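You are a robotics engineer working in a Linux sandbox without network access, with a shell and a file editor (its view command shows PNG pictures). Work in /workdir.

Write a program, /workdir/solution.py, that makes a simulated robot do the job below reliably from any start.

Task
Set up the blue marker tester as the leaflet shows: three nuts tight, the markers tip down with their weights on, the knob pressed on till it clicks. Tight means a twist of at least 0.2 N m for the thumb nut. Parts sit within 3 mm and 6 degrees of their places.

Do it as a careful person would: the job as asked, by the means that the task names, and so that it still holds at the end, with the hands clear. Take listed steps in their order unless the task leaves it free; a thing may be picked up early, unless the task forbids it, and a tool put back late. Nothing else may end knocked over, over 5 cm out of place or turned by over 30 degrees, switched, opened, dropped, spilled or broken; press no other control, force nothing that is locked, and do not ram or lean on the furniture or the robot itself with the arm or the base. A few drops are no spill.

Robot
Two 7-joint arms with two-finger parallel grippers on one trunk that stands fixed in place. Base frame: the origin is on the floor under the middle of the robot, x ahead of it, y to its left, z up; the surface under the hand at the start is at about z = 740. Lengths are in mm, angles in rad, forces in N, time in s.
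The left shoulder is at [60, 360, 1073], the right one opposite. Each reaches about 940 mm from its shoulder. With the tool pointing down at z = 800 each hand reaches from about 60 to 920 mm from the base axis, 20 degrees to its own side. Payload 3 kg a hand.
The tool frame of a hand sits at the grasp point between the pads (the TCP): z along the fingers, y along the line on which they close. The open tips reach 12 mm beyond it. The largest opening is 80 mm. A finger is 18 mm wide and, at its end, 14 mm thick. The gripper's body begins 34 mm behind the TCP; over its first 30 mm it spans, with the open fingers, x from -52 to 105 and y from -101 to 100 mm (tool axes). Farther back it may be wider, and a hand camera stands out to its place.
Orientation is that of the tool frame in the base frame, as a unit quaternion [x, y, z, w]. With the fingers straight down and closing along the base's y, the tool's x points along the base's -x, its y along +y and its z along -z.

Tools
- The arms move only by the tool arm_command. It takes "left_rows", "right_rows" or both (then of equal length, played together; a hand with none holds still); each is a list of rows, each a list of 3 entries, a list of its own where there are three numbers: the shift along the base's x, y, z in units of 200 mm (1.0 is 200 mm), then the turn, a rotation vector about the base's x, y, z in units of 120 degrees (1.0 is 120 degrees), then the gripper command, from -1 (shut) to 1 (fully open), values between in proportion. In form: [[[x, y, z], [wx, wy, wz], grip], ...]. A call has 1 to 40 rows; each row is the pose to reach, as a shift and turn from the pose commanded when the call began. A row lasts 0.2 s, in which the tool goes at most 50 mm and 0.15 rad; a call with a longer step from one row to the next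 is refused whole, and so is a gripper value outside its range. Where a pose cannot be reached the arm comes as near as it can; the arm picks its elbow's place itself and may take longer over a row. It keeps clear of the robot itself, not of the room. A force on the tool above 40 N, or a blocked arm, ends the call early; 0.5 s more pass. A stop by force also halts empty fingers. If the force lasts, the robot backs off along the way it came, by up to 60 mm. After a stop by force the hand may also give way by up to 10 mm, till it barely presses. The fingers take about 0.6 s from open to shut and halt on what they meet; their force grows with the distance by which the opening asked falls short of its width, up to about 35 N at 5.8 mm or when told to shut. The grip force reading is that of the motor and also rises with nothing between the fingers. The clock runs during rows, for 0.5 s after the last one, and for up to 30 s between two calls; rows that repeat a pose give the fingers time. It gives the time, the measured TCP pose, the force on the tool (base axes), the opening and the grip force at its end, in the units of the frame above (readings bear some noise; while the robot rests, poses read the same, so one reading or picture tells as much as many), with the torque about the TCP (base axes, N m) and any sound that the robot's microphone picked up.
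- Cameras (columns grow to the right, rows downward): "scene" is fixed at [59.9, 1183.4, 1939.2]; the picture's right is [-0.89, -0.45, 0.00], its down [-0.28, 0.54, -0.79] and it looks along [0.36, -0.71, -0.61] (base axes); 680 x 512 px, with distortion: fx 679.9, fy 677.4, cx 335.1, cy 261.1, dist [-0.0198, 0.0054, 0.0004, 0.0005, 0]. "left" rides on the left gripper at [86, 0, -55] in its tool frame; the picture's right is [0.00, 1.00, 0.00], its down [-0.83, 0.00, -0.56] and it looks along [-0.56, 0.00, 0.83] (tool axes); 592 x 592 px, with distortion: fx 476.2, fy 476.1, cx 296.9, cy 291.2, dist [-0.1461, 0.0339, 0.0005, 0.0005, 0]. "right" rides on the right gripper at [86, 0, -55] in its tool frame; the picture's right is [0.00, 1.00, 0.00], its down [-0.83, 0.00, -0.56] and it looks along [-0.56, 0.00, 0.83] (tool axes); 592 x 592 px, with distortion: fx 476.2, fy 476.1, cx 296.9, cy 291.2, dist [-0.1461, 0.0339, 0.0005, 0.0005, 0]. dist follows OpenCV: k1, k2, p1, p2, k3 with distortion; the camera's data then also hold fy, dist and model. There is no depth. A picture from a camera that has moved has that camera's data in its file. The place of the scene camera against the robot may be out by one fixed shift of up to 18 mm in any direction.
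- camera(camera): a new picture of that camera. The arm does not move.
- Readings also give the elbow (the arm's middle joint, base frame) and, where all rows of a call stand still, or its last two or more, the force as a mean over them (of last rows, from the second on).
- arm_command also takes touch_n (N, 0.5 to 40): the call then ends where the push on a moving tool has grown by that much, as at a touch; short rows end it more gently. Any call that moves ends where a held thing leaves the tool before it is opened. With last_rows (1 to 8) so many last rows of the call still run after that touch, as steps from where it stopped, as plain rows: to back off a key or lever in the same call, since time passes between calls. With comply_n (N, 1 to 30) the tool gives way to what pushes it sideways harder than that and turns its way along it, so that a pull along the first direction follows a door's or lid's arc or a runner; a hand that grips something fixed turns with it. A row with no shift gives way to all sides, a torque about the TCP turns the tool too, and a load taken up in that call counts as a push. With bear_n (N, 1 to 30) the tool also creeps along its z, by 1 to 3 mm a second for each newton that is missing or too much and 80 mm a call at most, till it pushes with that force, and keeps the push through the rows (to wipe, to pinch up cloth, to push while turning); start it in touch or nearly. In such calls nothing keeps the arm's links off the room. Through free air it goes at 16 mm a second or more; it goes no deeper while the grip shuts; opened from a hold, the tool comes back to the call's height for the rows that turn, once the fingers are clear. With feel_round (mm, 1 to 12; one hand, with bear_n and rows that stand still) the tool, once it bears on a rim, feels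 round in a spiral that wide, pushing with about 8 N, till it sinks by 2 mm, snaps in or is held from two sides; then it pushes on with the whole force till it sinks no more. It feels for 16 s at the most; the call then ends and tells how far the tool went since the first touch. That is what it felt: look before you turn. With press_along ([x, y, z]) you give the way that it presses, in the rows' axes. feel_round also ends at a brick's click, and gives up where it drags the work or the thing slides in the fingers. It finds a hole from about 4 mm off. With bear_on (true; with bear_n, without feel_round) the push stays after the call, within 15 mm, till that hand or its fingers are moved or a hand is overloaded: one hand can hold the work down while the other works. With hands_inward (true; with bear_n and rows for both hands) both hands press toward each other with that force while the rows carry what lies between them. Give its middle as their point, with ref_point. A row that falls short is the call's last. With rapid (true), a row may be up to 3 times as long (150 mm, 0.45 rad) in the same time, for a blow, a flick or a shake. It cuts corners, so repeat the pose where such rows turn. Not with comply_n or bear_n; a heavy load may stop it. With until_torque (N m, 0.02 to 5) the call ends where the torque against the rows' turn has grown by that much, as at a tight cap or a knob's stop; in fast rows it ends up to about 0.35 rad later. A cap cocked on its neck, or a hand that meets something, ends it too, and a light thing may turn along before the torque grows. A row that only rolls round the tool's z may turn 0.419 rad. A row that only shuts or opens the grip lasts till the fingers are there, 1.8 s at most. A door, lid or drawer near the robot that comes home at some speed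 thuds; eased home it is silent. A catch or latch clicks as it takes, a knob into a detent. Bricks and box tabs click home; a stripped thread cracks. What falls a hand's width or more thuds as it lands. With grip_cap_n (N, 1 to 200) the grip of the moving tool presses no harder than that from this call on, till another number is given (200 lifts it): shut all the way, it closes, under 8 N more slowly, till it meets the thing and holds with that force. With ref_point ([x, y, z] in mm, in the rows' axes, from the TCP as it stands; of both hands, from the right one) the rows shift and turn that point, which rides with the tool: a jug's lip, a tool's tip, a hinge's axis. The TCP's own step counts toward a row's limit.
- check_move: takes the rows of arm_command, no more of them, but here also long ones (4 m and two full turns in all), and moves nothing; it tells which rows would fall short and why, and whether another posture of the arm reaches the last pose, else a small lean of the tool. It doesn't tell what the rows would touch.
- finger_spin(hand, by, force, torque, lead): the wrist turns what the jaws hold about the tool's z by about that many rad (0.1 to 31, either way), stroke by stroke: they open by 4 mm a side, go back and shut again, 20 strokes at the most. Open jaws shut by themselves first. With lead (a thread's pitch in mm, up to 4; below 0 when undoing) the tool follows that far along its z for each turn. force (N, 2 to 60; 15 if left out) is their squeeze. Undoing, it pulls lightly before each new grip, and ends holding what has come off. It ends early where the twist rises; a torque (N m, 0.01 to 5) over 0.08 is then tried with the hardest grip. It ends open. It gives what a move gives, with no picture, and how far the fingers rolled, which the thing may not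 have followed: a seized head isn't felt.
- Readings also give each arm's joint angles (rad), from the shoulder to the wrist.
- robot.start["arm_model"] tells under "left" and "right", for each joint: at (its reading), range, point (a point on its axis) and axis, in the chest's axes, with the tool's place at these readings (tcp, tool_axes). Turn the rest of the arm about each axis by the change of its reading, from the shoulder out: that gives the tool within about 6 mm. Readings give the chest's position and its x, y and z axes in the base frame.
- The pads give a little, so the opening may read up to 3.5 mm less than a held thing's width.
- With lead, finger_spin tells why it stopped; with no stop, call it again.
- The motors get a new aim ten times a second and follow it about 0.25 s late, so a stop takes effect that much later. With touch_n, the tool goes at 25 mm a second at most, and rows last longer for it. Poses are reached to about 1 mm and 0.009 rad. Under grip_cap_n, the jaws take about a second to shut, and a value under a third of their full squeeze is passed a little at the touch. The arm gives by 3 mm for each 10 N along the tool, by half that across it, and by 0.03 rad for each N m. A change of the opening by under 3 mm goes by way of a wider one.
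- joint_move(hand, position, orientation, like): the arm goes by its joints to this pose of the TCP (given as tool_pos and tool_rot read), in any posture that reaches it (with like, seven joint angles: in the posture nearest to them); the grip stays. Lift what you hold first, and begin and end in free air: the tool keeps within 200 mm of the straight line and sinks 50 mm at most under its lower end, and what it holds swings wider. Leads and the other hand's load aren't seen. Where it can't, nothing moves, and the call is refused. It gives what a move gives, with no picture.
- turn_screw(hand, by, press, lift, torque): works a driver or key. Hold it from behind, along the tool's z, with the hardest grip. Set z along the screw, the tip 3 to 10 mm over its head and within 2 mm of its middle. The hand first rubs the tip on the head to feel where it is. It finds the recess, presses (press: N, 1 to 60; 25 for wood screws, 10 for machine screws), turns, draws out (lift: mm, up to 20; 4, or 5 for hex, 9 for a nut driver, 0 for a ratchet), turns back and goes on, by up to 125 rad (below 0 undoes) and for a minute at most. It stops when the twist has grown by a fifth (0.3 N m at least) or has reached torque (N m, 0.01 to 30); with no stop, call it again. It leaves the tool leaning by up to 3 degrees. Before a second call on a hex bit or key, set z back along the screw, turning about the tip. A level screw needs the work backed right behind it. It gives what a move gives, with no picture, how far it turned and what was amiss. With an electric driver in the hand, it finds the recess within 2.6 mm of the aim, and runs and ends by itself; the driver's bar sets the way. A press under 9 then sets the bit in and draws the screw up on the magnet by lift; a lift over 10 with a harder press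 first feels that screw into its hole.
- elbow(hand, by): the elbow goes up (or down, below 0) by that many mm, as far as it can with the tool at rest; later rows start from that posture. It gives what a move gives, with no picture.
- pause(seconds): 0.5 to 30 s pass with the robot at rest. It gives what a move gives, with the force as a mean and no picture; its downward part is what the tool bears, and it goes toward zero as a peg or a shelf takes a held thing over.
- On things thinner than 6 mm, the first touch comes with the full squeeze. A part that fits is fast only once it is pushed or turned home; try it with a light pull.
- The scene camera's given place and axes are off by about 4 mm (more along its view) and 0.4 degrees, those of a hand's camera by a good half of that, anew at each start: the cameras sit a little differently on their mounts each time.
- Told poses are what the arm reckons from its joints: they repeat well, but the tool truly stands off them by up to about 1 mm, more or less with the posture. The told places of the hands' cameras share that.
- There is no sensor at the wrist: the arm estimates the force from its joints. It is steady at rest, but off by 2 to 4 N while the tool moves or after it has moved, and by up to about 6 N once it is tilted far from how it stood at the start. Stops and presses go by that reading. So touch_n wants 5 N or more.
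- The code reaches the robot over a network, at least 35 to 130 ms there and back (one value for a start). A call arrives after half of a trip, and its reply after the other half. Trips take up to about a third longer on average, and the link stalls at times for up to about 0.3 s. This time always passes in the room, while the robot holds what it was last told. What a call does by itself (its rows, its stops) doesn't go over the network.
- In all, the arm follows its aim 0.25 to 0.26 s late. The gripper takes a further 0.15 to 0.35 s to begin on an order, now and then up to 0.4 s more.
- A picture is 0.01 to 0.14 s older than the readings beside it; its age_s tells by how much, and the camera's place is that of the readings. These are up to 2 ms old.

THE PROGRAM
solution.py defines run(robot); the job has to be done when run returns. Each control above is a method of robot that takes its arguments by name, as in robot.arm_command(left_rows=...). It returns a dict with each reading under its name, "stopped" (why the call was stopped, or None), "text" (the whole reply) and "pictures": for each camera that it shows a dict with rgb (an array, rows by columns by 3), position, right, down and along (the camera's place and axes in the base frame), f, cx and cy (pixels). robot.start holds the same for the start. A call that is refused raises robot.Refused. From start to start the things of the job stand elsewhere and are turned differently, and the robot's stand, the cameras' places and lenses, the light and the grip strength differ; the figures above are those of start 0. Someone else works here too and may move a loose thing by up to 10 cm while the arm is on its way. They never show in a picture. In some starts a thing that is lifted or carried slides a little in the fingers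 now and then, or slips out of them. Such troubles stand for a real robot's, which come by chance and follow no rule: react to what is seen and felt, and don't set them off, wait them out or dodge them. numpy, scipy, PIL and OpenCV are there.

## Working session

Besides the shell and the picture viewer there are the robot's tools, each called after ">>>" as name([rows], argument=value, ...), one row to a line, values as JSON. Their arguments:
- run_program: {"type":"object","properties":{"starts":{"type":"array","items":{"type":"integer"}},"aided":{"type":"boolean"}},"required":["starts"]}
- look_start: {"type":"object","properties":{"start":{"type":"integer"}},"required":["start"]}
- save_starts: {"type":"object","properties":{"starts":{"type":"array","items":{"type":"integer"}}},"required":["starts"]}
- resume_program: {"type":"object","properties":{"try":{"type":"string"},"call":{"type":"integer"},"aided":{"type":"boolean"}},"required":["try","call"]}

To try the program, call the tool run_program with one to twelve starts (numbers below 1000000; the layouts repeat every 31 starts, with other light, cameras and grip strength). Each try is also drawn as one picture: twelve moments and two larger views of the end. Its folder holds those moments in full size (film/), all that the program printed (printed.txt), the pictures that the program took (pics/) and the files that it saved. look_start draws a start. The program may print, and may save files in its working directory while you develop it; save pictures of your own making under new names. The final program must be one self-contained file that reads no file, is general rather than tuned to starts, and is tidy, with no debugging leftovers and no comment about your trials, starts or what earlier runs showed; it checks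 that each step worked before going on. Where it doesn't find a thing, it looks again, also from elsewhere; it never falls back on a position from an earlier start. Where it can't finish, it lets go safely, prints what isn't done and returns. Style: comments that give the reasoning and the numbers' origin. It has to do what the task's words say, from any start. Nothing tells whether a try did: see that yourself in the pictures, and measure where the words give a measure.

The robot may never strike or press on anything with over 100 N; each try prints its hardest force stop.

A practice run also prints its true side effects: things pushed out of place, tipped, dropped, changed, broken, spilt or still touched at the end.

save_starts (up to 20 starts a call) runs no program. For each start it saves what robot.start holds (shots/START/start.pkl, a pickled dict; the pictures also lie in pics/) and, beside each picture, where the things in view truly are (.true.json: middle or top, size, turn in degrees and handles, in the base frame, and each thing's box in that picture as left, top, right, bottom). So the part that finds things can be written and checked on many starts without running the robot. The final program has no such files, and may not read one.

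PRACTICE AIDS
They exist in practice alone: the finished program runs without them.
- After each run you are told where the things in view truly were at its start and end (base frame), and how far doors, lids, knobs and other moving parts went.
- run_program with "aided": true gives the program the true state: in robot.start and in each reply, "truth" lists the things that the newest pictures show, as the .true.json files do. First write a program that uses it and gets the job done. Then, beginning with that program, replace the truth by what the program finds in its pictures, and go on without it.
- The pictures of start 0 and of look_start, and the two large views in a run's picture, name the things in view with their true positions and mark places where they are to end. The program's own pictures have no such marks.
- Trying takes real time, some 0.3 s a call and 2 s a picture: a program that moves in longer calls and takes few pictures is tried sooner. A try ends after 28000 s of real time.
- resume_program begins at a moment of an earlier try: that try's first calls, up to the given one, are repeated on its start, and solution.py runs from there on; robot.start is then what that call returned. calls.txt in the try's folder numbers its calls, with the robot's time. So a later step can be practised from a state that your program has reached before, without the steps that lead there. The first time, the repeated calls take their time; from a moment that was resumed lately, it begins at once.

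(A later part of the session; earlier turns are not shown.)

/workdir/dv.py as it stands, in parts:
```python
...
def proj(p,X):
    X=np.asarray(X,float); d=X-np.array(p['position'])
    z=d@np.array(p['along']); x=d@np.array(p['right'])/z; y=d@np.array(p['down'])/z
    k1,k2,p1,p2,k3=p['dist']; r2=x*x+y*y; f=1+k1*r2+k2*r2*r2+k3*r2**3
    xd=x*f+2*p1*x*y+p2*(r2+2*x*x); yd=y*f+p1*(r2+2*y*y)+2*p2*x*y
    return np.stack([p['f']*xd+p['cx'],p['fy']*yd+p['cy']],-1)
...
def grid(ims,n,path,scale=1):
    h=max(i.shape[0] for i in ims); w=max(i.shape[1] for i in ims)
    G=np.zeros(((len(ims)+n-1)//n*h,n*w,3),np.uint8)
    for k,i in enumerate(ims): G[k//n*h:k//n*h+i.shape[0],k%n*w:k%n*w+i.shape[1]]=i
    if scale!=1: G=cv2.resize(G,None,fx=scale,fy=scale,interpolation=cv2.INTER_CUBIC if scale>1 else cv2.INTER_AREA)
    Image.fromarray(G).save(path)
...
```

```bash
cd /workdir && python3 - <<'E'
from dv import *
S=pickle.load(open('runs/020_start14/shots.pkl','rb'))+pickle.load(open('runs/015_start14/shots.pkl','rb'))[:3]
S=[s for s in S if s['tag']!='x']
print([s['tag'] for s in S])
grid([s['pic']['rgb'] for s in S],4,'v/a.png',0.8)
E
```

```text
['bush_held', 'bush_hover', 'bush_done', 'marker_held', 'marker_hover', 'marker_done', 'weight_held', 'weight_hover', 'weight_done', 'pillar_held', 'pillar_hover', 'pillar_done']
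```

View /workdir/v/a.png

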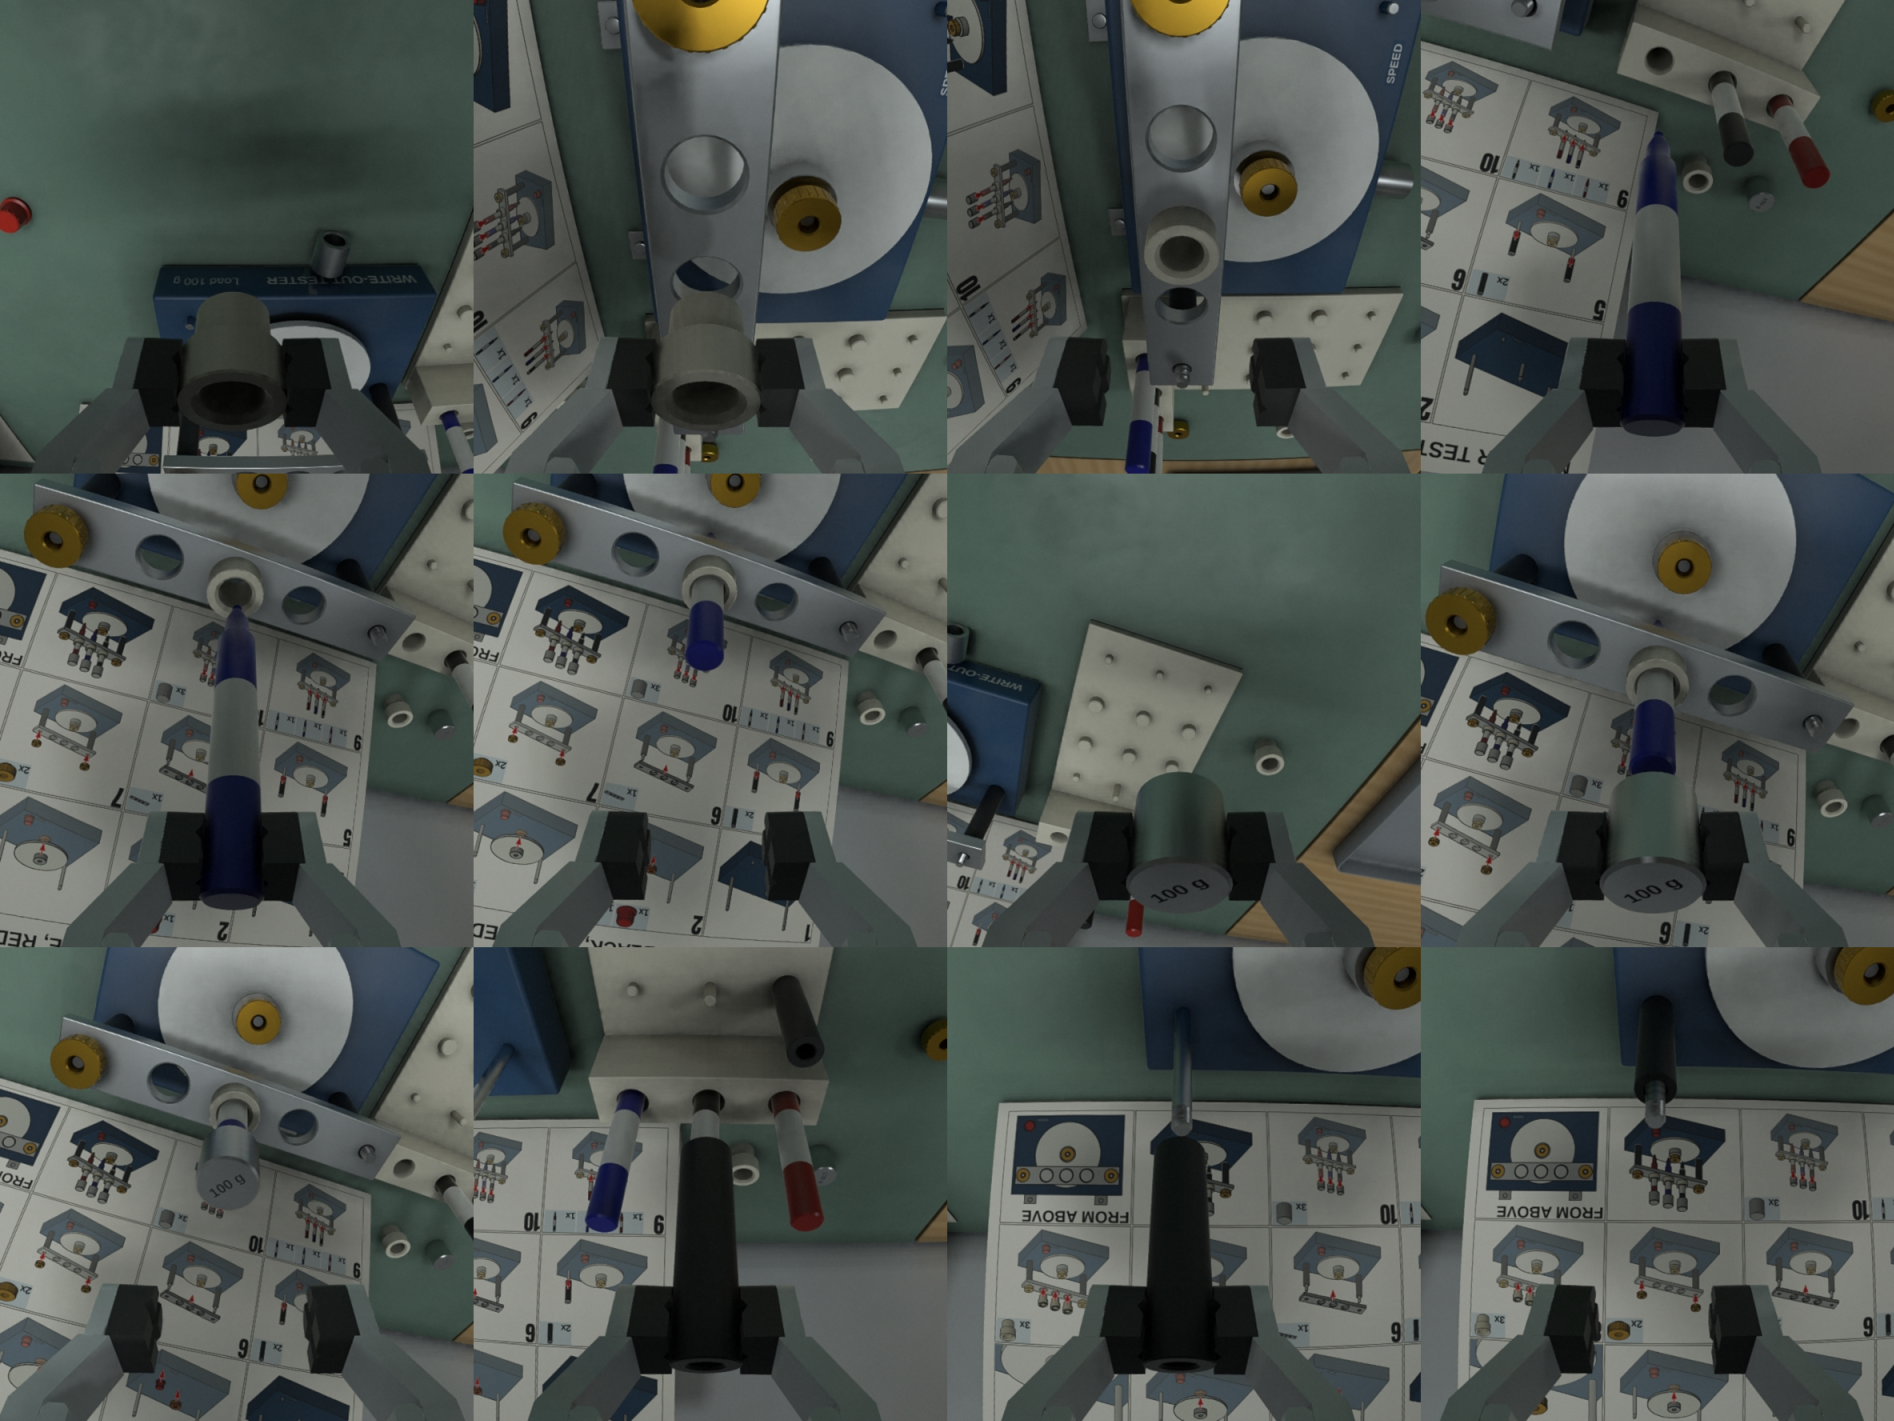

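```bash
cd /workdir && cat >> dv.py <<'E'
def dataset(n):
    D=pickle.load(open(glob.glob(f'/workdir/runs/01[234]_start{n}/data.pkl')[0],'rb'))
    th={}
    for d in D:
        for t in d['truth'] or []: th[(t['name'],)+tuple(t['centre'])]=t
    th=list(th.values())
    pil=min((t['centre'] for t in th if t['name']=='pillar'),key=lambda c:c[1])
    T=np.array([round((pil[0]-20)/50)*50,round((pil[1]-210-10)/50)*50+10,780.])
    return D,th,T
E
cat > /tmp/a.py <<'E'
import sys; sys.path.insert(0,'/workdir')
from dv import *
from collections import defaultdict
C=defaultdict(list); M=[]
for n in range(31):
    D,th,T=dataset(n)
    for h in('left','right'):
        ims=[d for d in D[:12] if d['hand']==h]
        L=np.concatenate([np.log(cv2.blur(d['pic']['rgb'],(5,5))[::8,::8].reshape(-1,3)+2.) for d in ims])
        ab=L[:,[0,2]]-L[:,[1]]
        m=(ab[:,0]<-0.15)&(ab[:,1]<0.05)&(ab[:,1]>-0.3)&(L[:,1]>3.7)
        mat=np.median(ab[m],0); M.append([*mat,np.exp(np.median(L[m,1])),m.mean()])
        for d in ims:
            p=d['pic']; im=np.log(cv2.blur(p['rgb'],(3,3))+2.)
            def add(k,X):
                uv=proj(p,X)
                if 5<uv[0]<586 and 5<uv[1]<586 and not(uv[1]>400 and abs(uv[0]-297)>130):
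                    l=im[int(uv[1]+.5),int(uv[0]+.5)]; C[k].append([l[0]-l[1]-mat[0],l[2]-l[1]-mat[1],l[1]-np.log(M[-1][2])])
            for t in th:
                if t['tilt']<2 and t['name'] not in('test marker','pillar'):
                    c=np.array(t['centre']); c[2]=t['foot_top_z'][1]
                    r={'test disc':40,'guide bush':11.5,'speed knob':3,'bridge bar':0}.get(t['name'],9)
                    if t['name']=='test disc': c[2]=744
                    if t['name']=='bridge bar': c[:2]+=66*np.array([np.cos(np.radians(t['yaw'])),np.sin(np.radians(t['yaw']))])
                    add(t['name'],c+[r,0,0])
            add('tester',T+[-30,30,0]); add('board',T+[-60,235,-30]); add('leaflet',T+[140,60,-30]); add('wood',T+[-100,620,-40])
            rs=np.random.RandomState(0)
            for k in range(30): add('mat',[rs.uniform(400,650),rs.uniform(-300,50)+T[1]+90,740])
M=np.array(M); print('mat per camera',np.percentile(M,[0,10,50,90,100],axis=0).round(2))
for k,v in C.items():
    v=np.array(v); print(k,len(v)); print(np.percentile(v,[2,10,50,90,98],axis=0).T.round(2).tolist())
E
python3 /tmp/a.py
```

```text
mat per camera [[-3.100e-01 -1.800e-01  7.600e+01  1.000e-02]
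 [-2.300e-01 -1.600e-01  8.800e+01  2.100e-01]
 [-1.900e-01 -9.000e-02  1.010e+02  4.100e-01]
 [-1.600e-01 -2.000e-02  1.189e+02  4.500e-01]
 [-1.600e-01  1.000e-02  1.370e+02  5.000e-01]]
load weight 353
[[0.01, 0.13, 0.17, 0.19, 0.23], [-0.0, 0.04, 0.08, 0.1, 0.14], [-0.51, -0.31, 0.16, 0.85, 1.02]]
guide bush 357
[[-0.0, 0.08, 0.18, 0.2, 0.21], [-0.05, -0.02, 0.01, 0.03, 0.05], [-0.72, -0.2, 0.34, 0.61, 0.74]]
board 217
[[0.18, 0.18, 0.19, 0.2, 0.22], [-0.02, -0.01, 0.01, 0.02, 0.03], [-0.04, 0.33, 0.5, 0.61, 0.7]]
wood 62
[[0.13, 0.14, 0.14, 0.16, 0.18], [0.1, 0.11, 0.11, 0.12, 0.13], [-0.04, 0.04, 0.15, 0.32, 0.48]]
thumb nut 279
[[0.04, 0.22, 0.4, 0.44, 0.45], [-1.27, -1.07, -0.93, -0.33, 0.02], [-0.7, -0.47, 0.11, 0.77, 0.93]]
leaflet 238
[[0.07, 0.11, 0.18, 0.2, 0.22], [0.01, 0.03, 0.04, 0.11, 0.15], [-0.78, -0.47, 0.02, 0.38, 0.48]]
mat 3724
[[-0.2, -0.03, 0.01, 0.15, 0.22], [-0.08, -0.01, 0.01, 0.23, 0.36], [-0.88, -0.4, 0.01, 0.35, 0.76]]
tester 124
[[-0.19, -0.14, -0.05, 0.03, 0.05], [0.24, 0.26, 0.32, 0.37, 0.4], [-0.68, -0.6, -0.41, -0.22, -0.1]]
test disc 135
[[0.16, 0.16, 0.17, 0.18, 0.19], [0.06, 0.07, 0.08, 0.09, 0.1], [0.27, 0.37, 0.59, 0.75, 0.84]]
bridge bar 146
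[[0.14, 0.14, 0.16, 0.18, 0.41], [-0.8, 0.08, 0.1, 0.12, 0.13], [-0.48, -0.07, 0.45, 0.82, 0.98]]
thrust ring 135
[[0.01, 0.4, 0.64, 0.69, 0.82], [-0.62, -0.56, -0.49, -0.25, 0.12], [-1.39, -0.77, -0.25, 0.45, 0.66]]
speed knob 5
[[0.79, 0.85, 1.02, 1.24, 1.31], [-0.05, -0.04, 0.03, 0.05, 0.06], [-0.73, -0.7, -0.44, -0.1, -0.01]]
```

```bash
cd /workdir && python3 - <<'E'
from dv import *
S=[]
for r in ('008_start14','019_start14','015_start14','016_start14','020_start14'): S+=pickle.load(open(f'runs/{r}/shots.pkl','rb'))
print([s['tag'] for s in S])
def one(tag): return [s for s in S if s['tag']==tag][0]
ims=[]
for t in ('knob_held','ring_held','nut_hover','bush_hover','weight_hover','disc_held'):
    im=one(t)['pic']['rgb'][350:560,192:402].astype(float); im=(255*(im/np.percentile(im,99.5)).clip(0,1)**0.7).astype(np.uint8)
    ims.append(im)
grid(ims,3,'v/a.png',3)
E
```

```text
['knob_pre', 'knob_held', 'knob_hover', 'knob_on', 'knob_after', 'ring_pre', 'ring_held', 'ring_hover', 'ring_on', 'ring_after', 'disc_pre', 'disc_held', 'disc_hover', 'disc_on', 'disc_after', 'nut_pre', 'nut_held', 'nut_hover', 'nut_on', 'nut_held', 'nut_hover', 'x', 'x', 'x', 'x', 'x', 'x', 'x', 'x', 'pillar_held', 'pillar_hover', 'pillar_done', 'pillar_held', 'pillar_hover', 'pillar_done', 'x', 'bar_held', 'bar_hover', 'bar_done', 'nut_held', 'nut_hover', 'x', 'x', 'x', 'x', 'bush_held', 'bush_hover', 'bush_done', 'marker_held', 'marker_hover', 'marker_done', 'weight_held', 'weight_hover', 'weight_done']
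```

View /workdir/v/a.png

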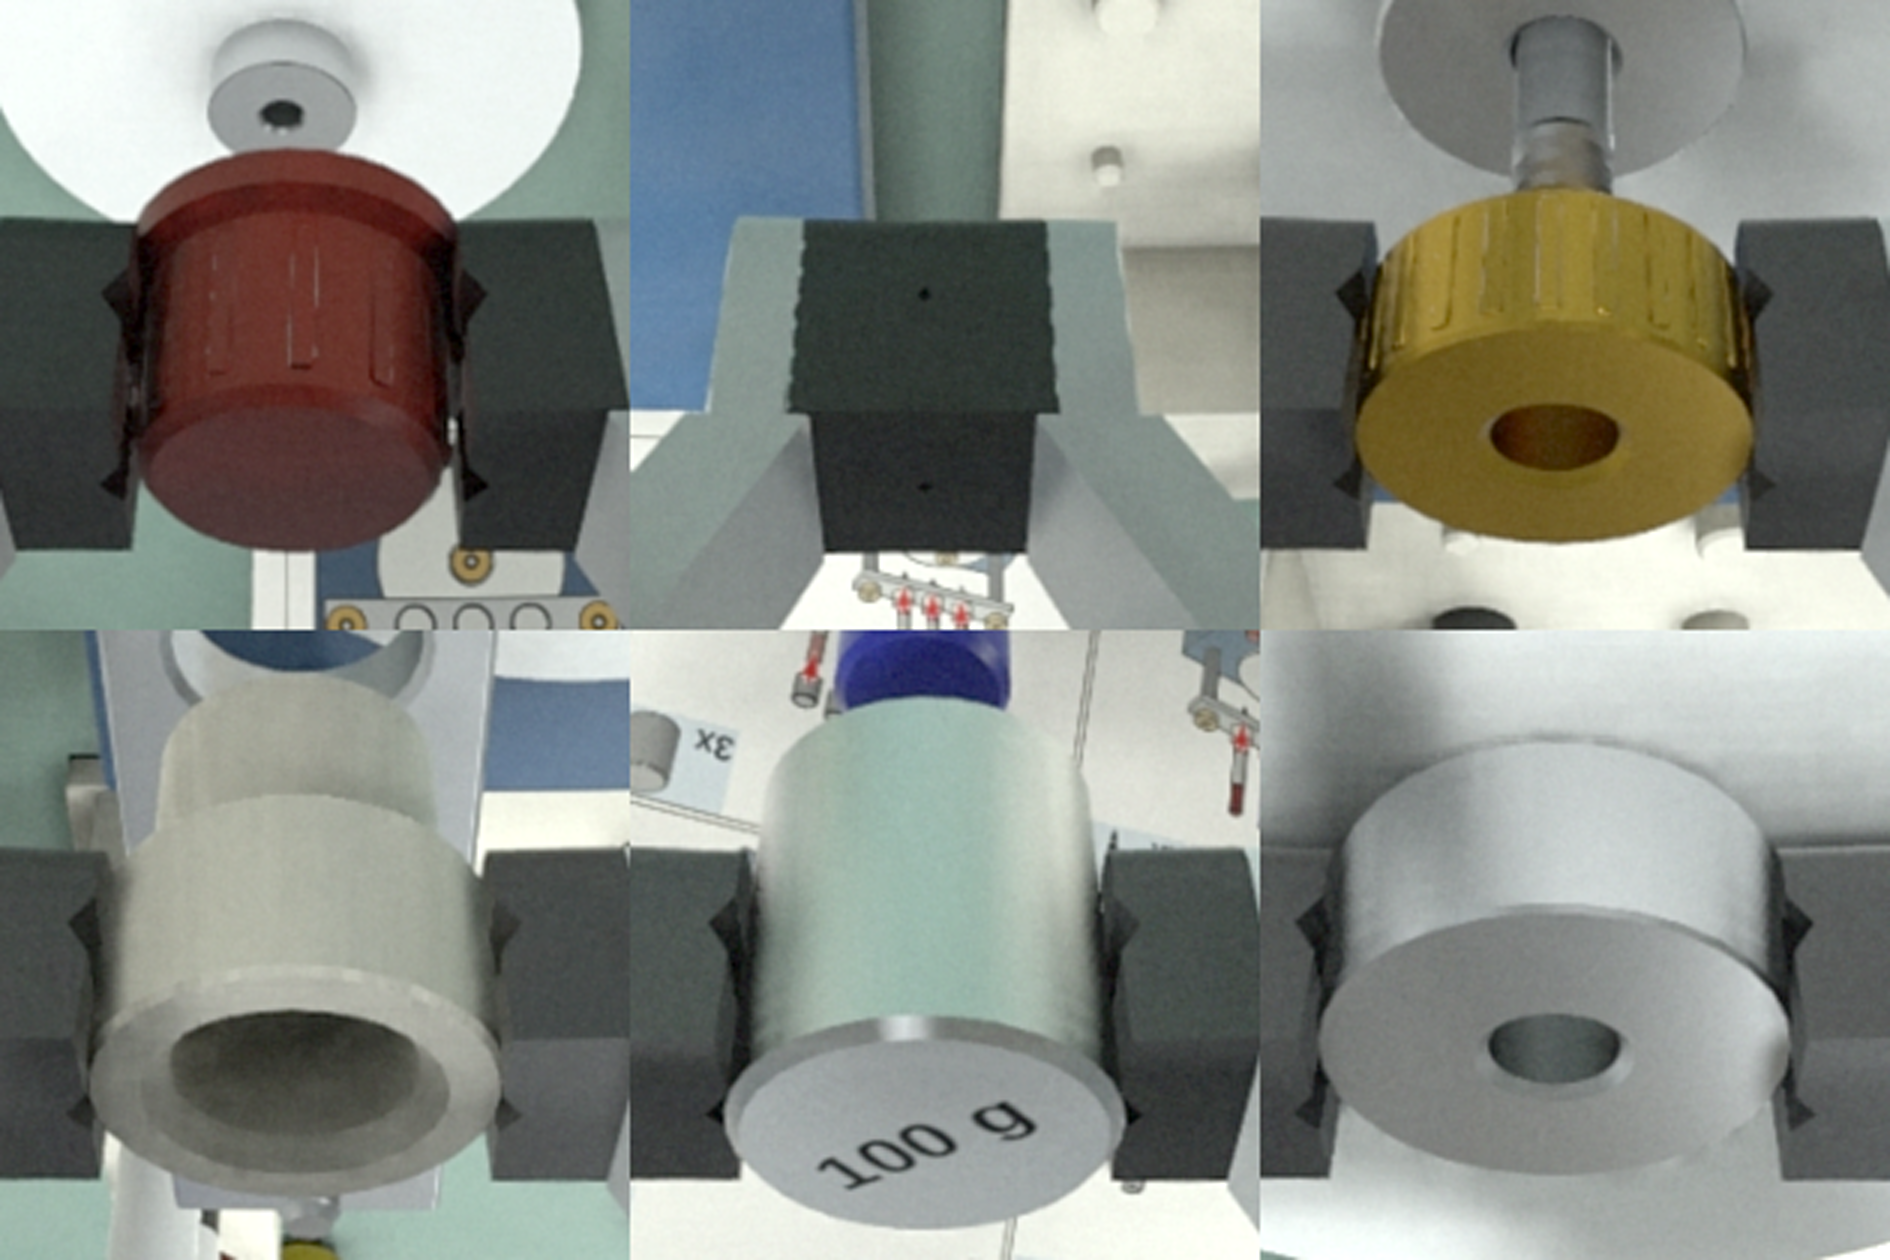

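```bash
cd /workdir && cat > /tmp/a.py <<'E'
import sys; sys.path.insert(0,'/workdir')
from dv import *
np.set_printoptions(precision=2,suppress=True,linewidth=200)
def rel(d):
    h=d['hand']; p=d['pic']; s=d['state']; R=Rot.from_quat(s[h+'_tool_rot']).as_matrix(); t=np.array(s[h+'_tool_pos'])
    C=R.T@np.array([p['right'],p['down'],p['along']]).T
    return R.T@(p['position']-t), np.degrees(Rot.from_matrix(C@C0.T).as_rotvec())
a=np.arctan2(0.5613,0.8277); C0=np.array([[0,1,0],[-np.cos(a),0,-np.sin(a)],[-np.sin(a),0,np.cos(a)]]).T
for n in (0,5):
    D,th,T=dataset(n)
    for d in D[1::2]: print(n,d['hand'],*rel(d))
S=pickle.load(open('runs/020_start14/shots.pkl','rb'))
for d in S: print(d['tag'],*rel(d))
st=pickle.load(open('shots/5/start.pkl','rb')); print(st.keys()); 
for h in('left','right'): print(*rel(dict(hand=h,pic=st['pictures'][h],state=st)))
E
python3 /tmp/a.py
```

```text
0 right [ 86.63  -0.26 -55.37] [-0.04  0.03 -0.07]
0 right [ 86.51  -0.17 -55.63] [0.06 0.01 0.03]
0 right [ 86.37  -0.61 -55.05] [ 0.03 -0.03 -0.04]
0 right [ 86.72  -0.04 -55.58] [-0.1  -0.03 -0.05]
0 right [ 85.61   0.48 -55.9 ] [ 0.08 -0.02  0.01]
0 right [ 85.94   0.59 -55.47] [ 0.03 -0.16  0.11]
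0 left [ 85.11   1.13 -54.57] [ 0.03 -0.16  0.04]
0 left [ 84.97   1.07 -55.26] [ 0.07 -0.05 -0.01]
0 left [ 85.85  -1.35 -54.38] [-0.02  0.01 -0.01]
0 left [ 86.48  -1.1  -54.7 ] [ 0.04  0.   -0.06]
5 right [ 86.24  -0.37 -55.64] [-0.18 -0.05  0.07]
5 right [ 86.43  -0.27 -55.57] [-0.14 -0.01  0.06]
5 right [ 86.54  -0.07 -55.31] [-0.08 -0.05  0.02]
5 right [ 85.61   0.43 -56.08] [-0.08 -0.1   0.06]
5 right [ 86.64   0.2  -56.21] [ 0.01 -0.07  0.01]
5 right [ 85.66   0.   -55.66] [ 0.01 -0.11  0.02]
5 left [ 86.86  -1.06 -54.2 ] [-0.03 -0.11  0.11]
5 right [ 85.7   -0.04 -55.57] [ 0.04 -0.06  0.02]
5 right [ 86.22  -0.36 -55.66] [ 0.05 -0.17 -0.1 ]
5 right [ 86.25   0.19 -55.51] [-0.01 -0.02  0.07]
x [ 85.49   0.6  -55.67] [ 0.   -0.12  0.17]
x [ 85.41   0.48 -55.68] [ 0.05 -0.04  0.08]
bush_held [ 85.82   0.39 -55.93] [ 0.02 -0.15 -0.02]
bush_hover [ 84.97   0.1  -55.86] [0.05 0.01 0.08]
bush_done [ 84.84  -0.1  -55.84] [ 0.08 -0.08  0.09]
marker_held [ 85.19   0.83 -55.97] [ 0.08 -0.05  0.05]
marker_hover [ 85.48   0.49 -55.59] [-0.04 -0.11  0.05]
marker_done [ 85.43   0.63 -55.51] [ 0.11 -0.06  0.17]
weight_held [ 85.48   0.55 -55.89] [-0.06 -0.11  0.12]
weight_hover [ 84.94   0.6  -55.79] [ 0.01 -0.05  0.1 ]
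weight_done [ 85.35   0.64 -55.69] [-0.01 -0.08  0.11]
dict_keys(['stopped', 'text', 'time', 'left_tool_pos', 'left_tool_rot', 'left_contact_force', 'left_torque', 'left_grip_width', 'left_finger_force', 'left_joint angles', 'left_elbow', 'right_tool_pos', 'right_tool_rot', 'right_contact_force', 'right_torque', 'right_grip_width', 'right_finger_force', 'right_joint angles', 'right_elbow', 'chest position', 'chest axes', 'pictures', 'arm_model'])
[ 86.5   -1.35 -54.5 ] [-0.08 -0.07 -0.06]
[ 86.2   -0.14 -56.1 ] [-0.04 -0.12 -0.01]
```

```bash
mkdir -p /workdir/src && cd /workdir && cat > src/s1_shapes.py <<'E'
import itertools

import cv2
import numpy as np
from scipy.spatial.transform import Rotation

UP = np.array([0.0, 0.0, 1.0])


def unit(v):
    v = np.asarray(v, float)
    return v / np.maximum(np.linalg.norm(v, axis=-1, keepdims=True), 1e-9)


def turn(vector):
    return Rotation.from_rotvec(vector).as_matrix()


def turn_vector(matrix):
    return Rotation.from_matrix(matrix).as_rotvec()


def about_z(degrees):
    return turn(UP * np.radians(degrees))


def swing_vector(start, end):
    """The shortest turn that takes the direction start to the direction end."""
    axis = np.cross(start, end)
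    size = np.linalg.norm(axis)
    if size < 1e-9:
        return np.zeros(3) if np.dot(start, end) > 0 else np.array([np.pi, 0, 0])
    return axis / size * np.arctan2(size, np.dot(start, end))


def swing(start, end):
    return turn(swing_vector(start, end))


def degrees_between(a, b):
    return np.degrees(np.arccos(np.clip(np.dot(a, b), -1, 1)))


class Pose:
    """A place p and axes R. Poses chain with @, and a pose called on points carries them along."""

    def __init__(self, p=(0, 0, 0), R=np.eye(3)):
        self.p, self.R = np.array(p, float), np.array(R, float)

    def __matmul__(self, other):
        return Pose(self(other.p), self.R @ other.R)

    def __call__(self, points):
        return np.asarray(points, float) @ self.R.T + self.p

    def inverse(self):
        return Pose(-self.p @ self.R, self.R.T)

    def shifted(self, by):
        return Pose(self.p + by, self.R)

    def at_height(self, z):
        return Pose([self.p[0], self.p[1], z], self.R)

    @property
    def axis(self):
        return self.R[:, 2]

    @property
    def tilt(self):
        return degrees_between(self.axis, UP)

    @property
    def yaw(self):
        return np.degrees(np.arctan2(self.R[1, 0], self.R[0, 0]))


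# ---------------------------------------------------------------- shapes

class Lathe:
    """A turned body, given by its outline: (radius, height) from the bottom, outward, up and back in."""

    def __init__(self, outline, at=(0, 0, 0), cut=False):
        self.outline, self.at, self.cut = np.array(outline, float), np.array(at, float), cut
        self.low, self.radius = self.outline[:, 1].min(), self.outline[:, 0].max()
        cells = np.round((self.outline - [0, self.low]) * 10).astype(np.int32) + [0, 4]
        self.section = np.zeros((cells[:, 1].max() + 5, cells[:, 0].max() + 5), np.uint8)
        cv2.fillPoly(self.section, [cells], 1)
        # A skin of 0.2 mm counts as air, so that a body doesn't hide the edges that lie on it.
        self.section = (cv2.dilate if cut else cv2.erode)(self.section, np.ones((5, 5), np.uint8)) > 0

    def holds(self, points):
        q = points - self.at
        row = np.clip((q[..., 2] - self.low) * 10 + 4.5, 0, self.section.shape[0] - 1).astype(int)
        col = np.minimum(np.hypot(q[..., 0], q[..., 1]) * 10 + 0.5, self.section.shape[1] - 1).astype(int)
        return self.section[row, col]

    def edges(self, eye, step):
        """Points and directions of the rims, and of the lines along which the eye grazes the sides."""
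        eye = eye - self.at
        found = []
        for r, h in self.outline[self.outline[:, 0] > 0]:
            a = np.linspace(0, 2 * np.pi, max(8, int(2 * np.pi * r / step)), endpoint=False)
            c, s, zero = np.cos(a), np.sin(a), 0 * a
            found.append(np.stack([r * c, r * s, zero + h, -s, c, zero], 1))
        for (r0, h0), (r1, h1) in zip(self.outline, self.outline[1:]):
            if h1 - h0 < 2.5 or self.cut:
                continue
            cosine = (r0 + (r1 - r0) / (h1 - h0) * (eye[2] - h0)) / max(np.hypot(*eye[:2]), 1e-6)
            for side in (1, -1) if abs(cosine) < 1 else ():
                a = np.arctan2(eye[1], eye[0]) + side * np.arccos(cosine)
                found.append(line([r0 * np.cos(a), r0 * np.sin(a), h0], [r1 * np.cos(a), r1 * np.sin(a), h1], step))
        return np.concatenate(found) + np.r_[self.at, 0, 0, 0]


class Box:
    cut = False

    def __init__(self, low, high):
        self.low, self.high = np.array(low, float), np.array(high, float)

    def holds(self, points):
        return np.all((points > self.low + 0.2) & (points < self.high - 0.2), axis=-1)

    def edges(self, eye, step):
        corners = np.array(list(itertools.product(*zip(self.low, self.high))))
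        return np.concatenate([line(a, b, step) for a, b in itertools.combinations(corners, 2)
                               if np.count_nonzero(a != b) == 1])


def line(start, end, step):
    start, end = np.array(start, float), np.array(end, float)
    count = max(1, round(np.linalg.norm(end - start) / step))
    points = start + np.outer((np.arange(count) + 0.5) / count, end - start)
    return np.c_[points, np.tile(unit(end - start), (count, 1))]


class Shape:
    """Bodies that make up one thing. step is the spacing of the points along its edges."""
    SIGHT = np.array([0.7, 1.5, 3, 5, 8, 12, 17, 23, 30, 40, 55])

    def __init__(self, *bodies, step=2.0):
        self.bodies, self.step = bodies, step

    def holds(self, points):
        inside = np.zeros(points.shape[:-1], bool)
        for body in self.bodies:
            inside = inside & ~body.holds(points) if body.cut else inside | body.holds(points)
        return inside

    def hides(self, points, eye):
        return self.holds(points[:, None] + unit(eye - points)[:, None] * self.SIGHT[:, None]).any(1)

    def edges(self, pose, eye, coarse=1):
        """The edges that the eye sees, as points and directions in the base frame."""
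        eye = pose.inverse()(eye)
        found = np.concatenate([body.edges(eye, self.step * coarse) for body in self.bodies])
        found = found[~self.hides(found[:, :3], eye)]
        return pose(found[:, :3]), found[:, 3:] @ pose.R.T
E
cat > src/s2_vision.py <<'E'


# ---------------------------------------------------------------- pictures

class View:
    """A picture with its camera (x right, y down, z along the view)."""
    WAYS = 8

    def __init__(self, picture, camera, blind=None):
        self.camera, self.eye = camera, camera.p
        self.focal = np.array([picture['f'], picture.get('fy', picture['f'])])
        self.middle = np.array([picture['cx'], picture['cy']])
        self.lens = np.array(picture.get('dist', np.zeros(5)), float)
        self.rgb = cv2.GaussianBlur(picture['rgb'].astype(np.float32), (0, 0), 0.7)
        self.usable = np.zeros(self.rgb.shape[:2], bool)
        self.usable[4:-4, 4:-4] = True
        self._ridges = None

    def project(self, points):
        q = (np.asarray(points, float) - self.eye) @ self.camera.R
        xy = np.clip(q[..., :2] / np.maximum(q[..., 2:], 1.0), -1.5, 1.5)
        x, y = xy[..., 0], xy[..., 1]
        k1, k2, p1, p2, k3 = self.lens
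        r2 = x * x + y * y
        radial = 1 + r2 * (k1 + r2 * (k2 + r2 * k3))
        return np.stack([x * radial + 2 * p1 * x * y + p2 * (r2 + 2 * x * x),
                         y * radial + 2 * p2 * x * y + p1 * (r2 + 2 * y * y)], -1) * self.focal + self.middle

    def pixel(self, image, uv):
        """The image's values at the nearest pixels; the border stands for all that lies outside."""
        col = np.clip(uv[..., 0] + 0.5, 0, image.shape[1] - 1).astype(int)
        row = np.clip(uv[..., 1] + 0.5, 0, image.shape[0] - 1).astype(int)
        return image[row, col]

    def outline(self, shape, pose, coarse=1):
        """The shape's edge points that this picture can show, their pixels, and the normals there."""
        points, ways = shape.edges(pose, self.eye, coarse)
        uv = self.project(points)
        way = unit(self.project(points + 0.1 * ways) - uv)
        shown = self.pixel(self.usable, uv)
        return points[shown], uv[shown], way[shown][:, ::-1] * [1, -1]

    def nearest_edges(self, uv, normals, reach):
        """How far along each normal the best edge lies (pixels), and how clear it is (0 to 1)."""
        offsets = np.arange(-np.ceil(reach) - 1.5, np.ceil(reach) + 1.6, 0.5)
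        at = (uv[:, None] + normals[:, None] * offsets[:, None]).astype(np.float32)
        along = (normals[:, None, ::-1] * [1, -1]).astype(np.float32)
        strips = [cv2.remap(self.rgb, at + k * along, None, cv2.INTER_LINEAR) for k in (-1, 0, 1)]
        profile = sum(strips) / 3
        level = profile.mean((1, 2))[:, None] + DARK
        slope = np.linalg.norm(profile[:, 2:] - profile[:, :-2], axis=2) / level
        crosswise = np.linalg.norm(strips[2] - strips[0], axis=2)[:, 2:-2] / 2 / level
        before, peak, after = slope[:, :-2], slope[:, 1:-1], slope[:, 2:]
        place = offsets[2:-2] + 0.25 * (after - before) / np.maximum(2 * peak - before - after, 1e-6)
        clear = np.maximum(peak - 1.5 * crosswise, 0) * ((peak >= before) & (peak > after))
        clear = clear ** 2 / (clear ** 2 + FAINT ** 2)
        best = np.argmax(clear * (peak + 0.3) * np.exp(-(offsets[2:-2] / reach) ** 2), axis=1)
        rows = np.arange(len(uv))
        return np.clip(place[rows, best], -reach - 1, reach + 1), clear[rows, best]


DARK = 15.0    # grey levels added under a contrast, so that the grain of dark places isn't taken for edges
FAINT = 0.035  # a step of this share of the brightness per pixel counts as half an edge


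def motion(view, points, uv, normals, centre):
    """How far the points' pixels move along their normals for small shifts of, and turns about, the centre."""
    shift = np.stack([((view.project(points + 0.01 * e) - uv) * normals).sum(1) * 100 for e in np.eye(3)], 1)
    return np.c_[shift, np.cross(points - centre, shift)]


def fit(shape, pose, views, doubt, reaches=(4, 3, 2, 1.5, 1.5)):
    """Moves the shape till its edges lie on those of the pictures. doubt: how far each of the three shifts
    (mm) and turns (degrees) may be off at the outset. Gives the pose and the share of the edges found."""
    weight = 1 / (np.r_[doubt[:3], np.radians(doubt[3:])] + 1e-6) ** 2
    moved, score = np.zeros(6), 0.0
    for reach in reaches:
        rows = []
        for view in views:
            points, uv, normals = view.outline(shape, pose)
            if len(points) >= 8:
                rows.append(np.c_[motion(view, points, uv, normals, pose.p), *view.nearest_edges(uv, normals, reach)])
        if not rows:
            return pose, 0.0
        rows = np.concatenate(rows)
        slope, gap, clear = rows[:, :6], rows[:, 6], rows[:, 7]
        step = np.zeros(6)
        for _ in range(4):
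            agree = clear / (1 + ((gap - slope @ step) / (0.5 * reach)) ** 2) ** 2
            step = np.linalg.solve(slope.T @ (slope * agree[:, None]) + np.diag(weight),
                                   slope.T @ (gap * agree) - weight * moved)
        moved += step
        pose = Pose(pose.p + step[:3], turn(step[3:]) @ pose.R)
        score = np.mean(clear * np.exp(-(gap - slope @ step) ** 2))
    return pose, score
E
cat > dev.py <<'E'
import glob,pickle,time,sys
from dv import *
SRC=''.join(open(f).read() for f in sorted(glob.glob('/workdir/src/s*.py')))
exec(compile(SRC,'SRC','exec'))
np.set_printoptions(precision=2,suppress=True,linewidth=200)
def told(p): 
    U,_,V=np.linalg.svd(np.array([p['right'],p['down'],p['along']]).T); return Pose(p['position'],U@V)
def toolpose(d): return Pose(d['state'][d['hand']+'_tool_pos'],Rot.from_quat(d['state'][d['hand']+'_tool_rot']).as_matrix())
def overlay(view,items,centre=None,half=100,zoom=3,gamma=0.75,size=None):
    im=view.rgb
    if centre is None: c=np.array([296,296]); half=296
    else: c=np.clip(view.project(centre),-200,800).round().astype(int)
    if size: zoom=size/(2*half)
    M=np.array([[zoom,0,(half-c[0]+.5)*zoom-.5],[0,zoom,(half-c[1]+.5)*zoom-.5]],float); n=int(round(2*half*zoom))
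    o=cv2.warpAffine(im,M,(n,n),flags=cv2.INTER_CUBIC); o=(255*(o/max(np.percentile(o,99.5),60)).clip(0,1)**gamma).astype(np.uint8).copy()
    for k,(shape,pose) in enumerate(items):
        _,uv,_=view.outline(shape,pose)
        for q in uv@M[:,:2].T+M[:,2]: cv2.circle(o,(int(q[0]*16),int(q[1]*16)),16,[(255,0,255),(255,255,0),(0,255,255)][k%3],-1,cv2.LINE_AA,4)
    return o
E
cat > /tmp/a.py <<'E'
import sys; sys.path.insert(0,'/workdir')
from dev import *
from scipy.optimize import minimize
S=[]
for r in ('007_start14','008_start14','009_start14','019_start14','015_start14','016_start14','020_start14'):
    try: S+=pickle.load(open(f'runs/{r}/shots.pkl','rb'))
    except Exception as e: print(e)
def one(tag,k=0): return [s for s in S if s['tag']==tag][k]
SH={'knob':([(3,-9),(13,-9),(13,-6),(11.4,-4.5),(11.4,7.5),(10,9),(0,9),(0,0),(3,0)],749-753),
'nut':([(4.3,-7.5),(13,-7.5),(13,7.5),(5,7.5),(4.3,6.8)],747.5-754),
'bush':([(8.6,-15),(11.5,-15),(11.5,1),(14,1),(14,14),(13.3,15),(10.5,15),(8.6,13)],755-766),
'weight':([(9,-14),(13,-14),(13,13),(12,14),(0,14),(0,0),(9,0)],754-762),
'disc':([(4.5,-10),(66,-10),(66,-6),(16,-6),(16,10),(5.3,10),(4.5,9)],750-757)}
ims=[]
for name,tag in (('knob','knob_held'),('nut','nut_held'),('nut','nut_hover'),('bush','bush_hover'),('weight','weight_hover'),('disc','disc_held')):
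    d=one(tag,-1); v=View(d['pic'],told(d['pic'])); t=toolpose(d)
    sh=Shape(Lathe(SH[name][0]),step=1.5); p=Pose(t.p+[0,0,SH[name][1]])
    q,s=fit(sh,p,[v],[5,5,5,1,1,0],(14,10,7,5,3,2,1.5,1.5))
    print(name,t.inverse()(q.p),t.inverse()(p.p),round(q.tilt,1),round(s,2))
    ims.append(overlay(v,[(sh,q)],q.p,105))
grid(ims,3,'v/a.png')
E
python3 /tmp/a.py
```

```text
[Errno 2] No such file or directory: 'runs/007_start14/shots.pkl'
knob [-3.49 -1.51  5.3 ] [-0.01  0.    4.  ] 1.4 0.47
nut [-8.36  1.8   9.38] [0.05 0.01 6.5 ] 0.3 0.21
nut [-5.45  1.99  7.31] [0.04 0.01 6.5 ] 0.5 0.16
bush [-2.98 -1.47 11.75] [ 0.05  0.02 11.  ] 0.4 0.35
weight [-1.9  -1.05  6.98] [-0.01 -0.03  8.  ] 0.2 0.74
disc [-0.16 -1.51  6.48] [ 0.01 -0.01  7.  ] 0.0 0.47
```

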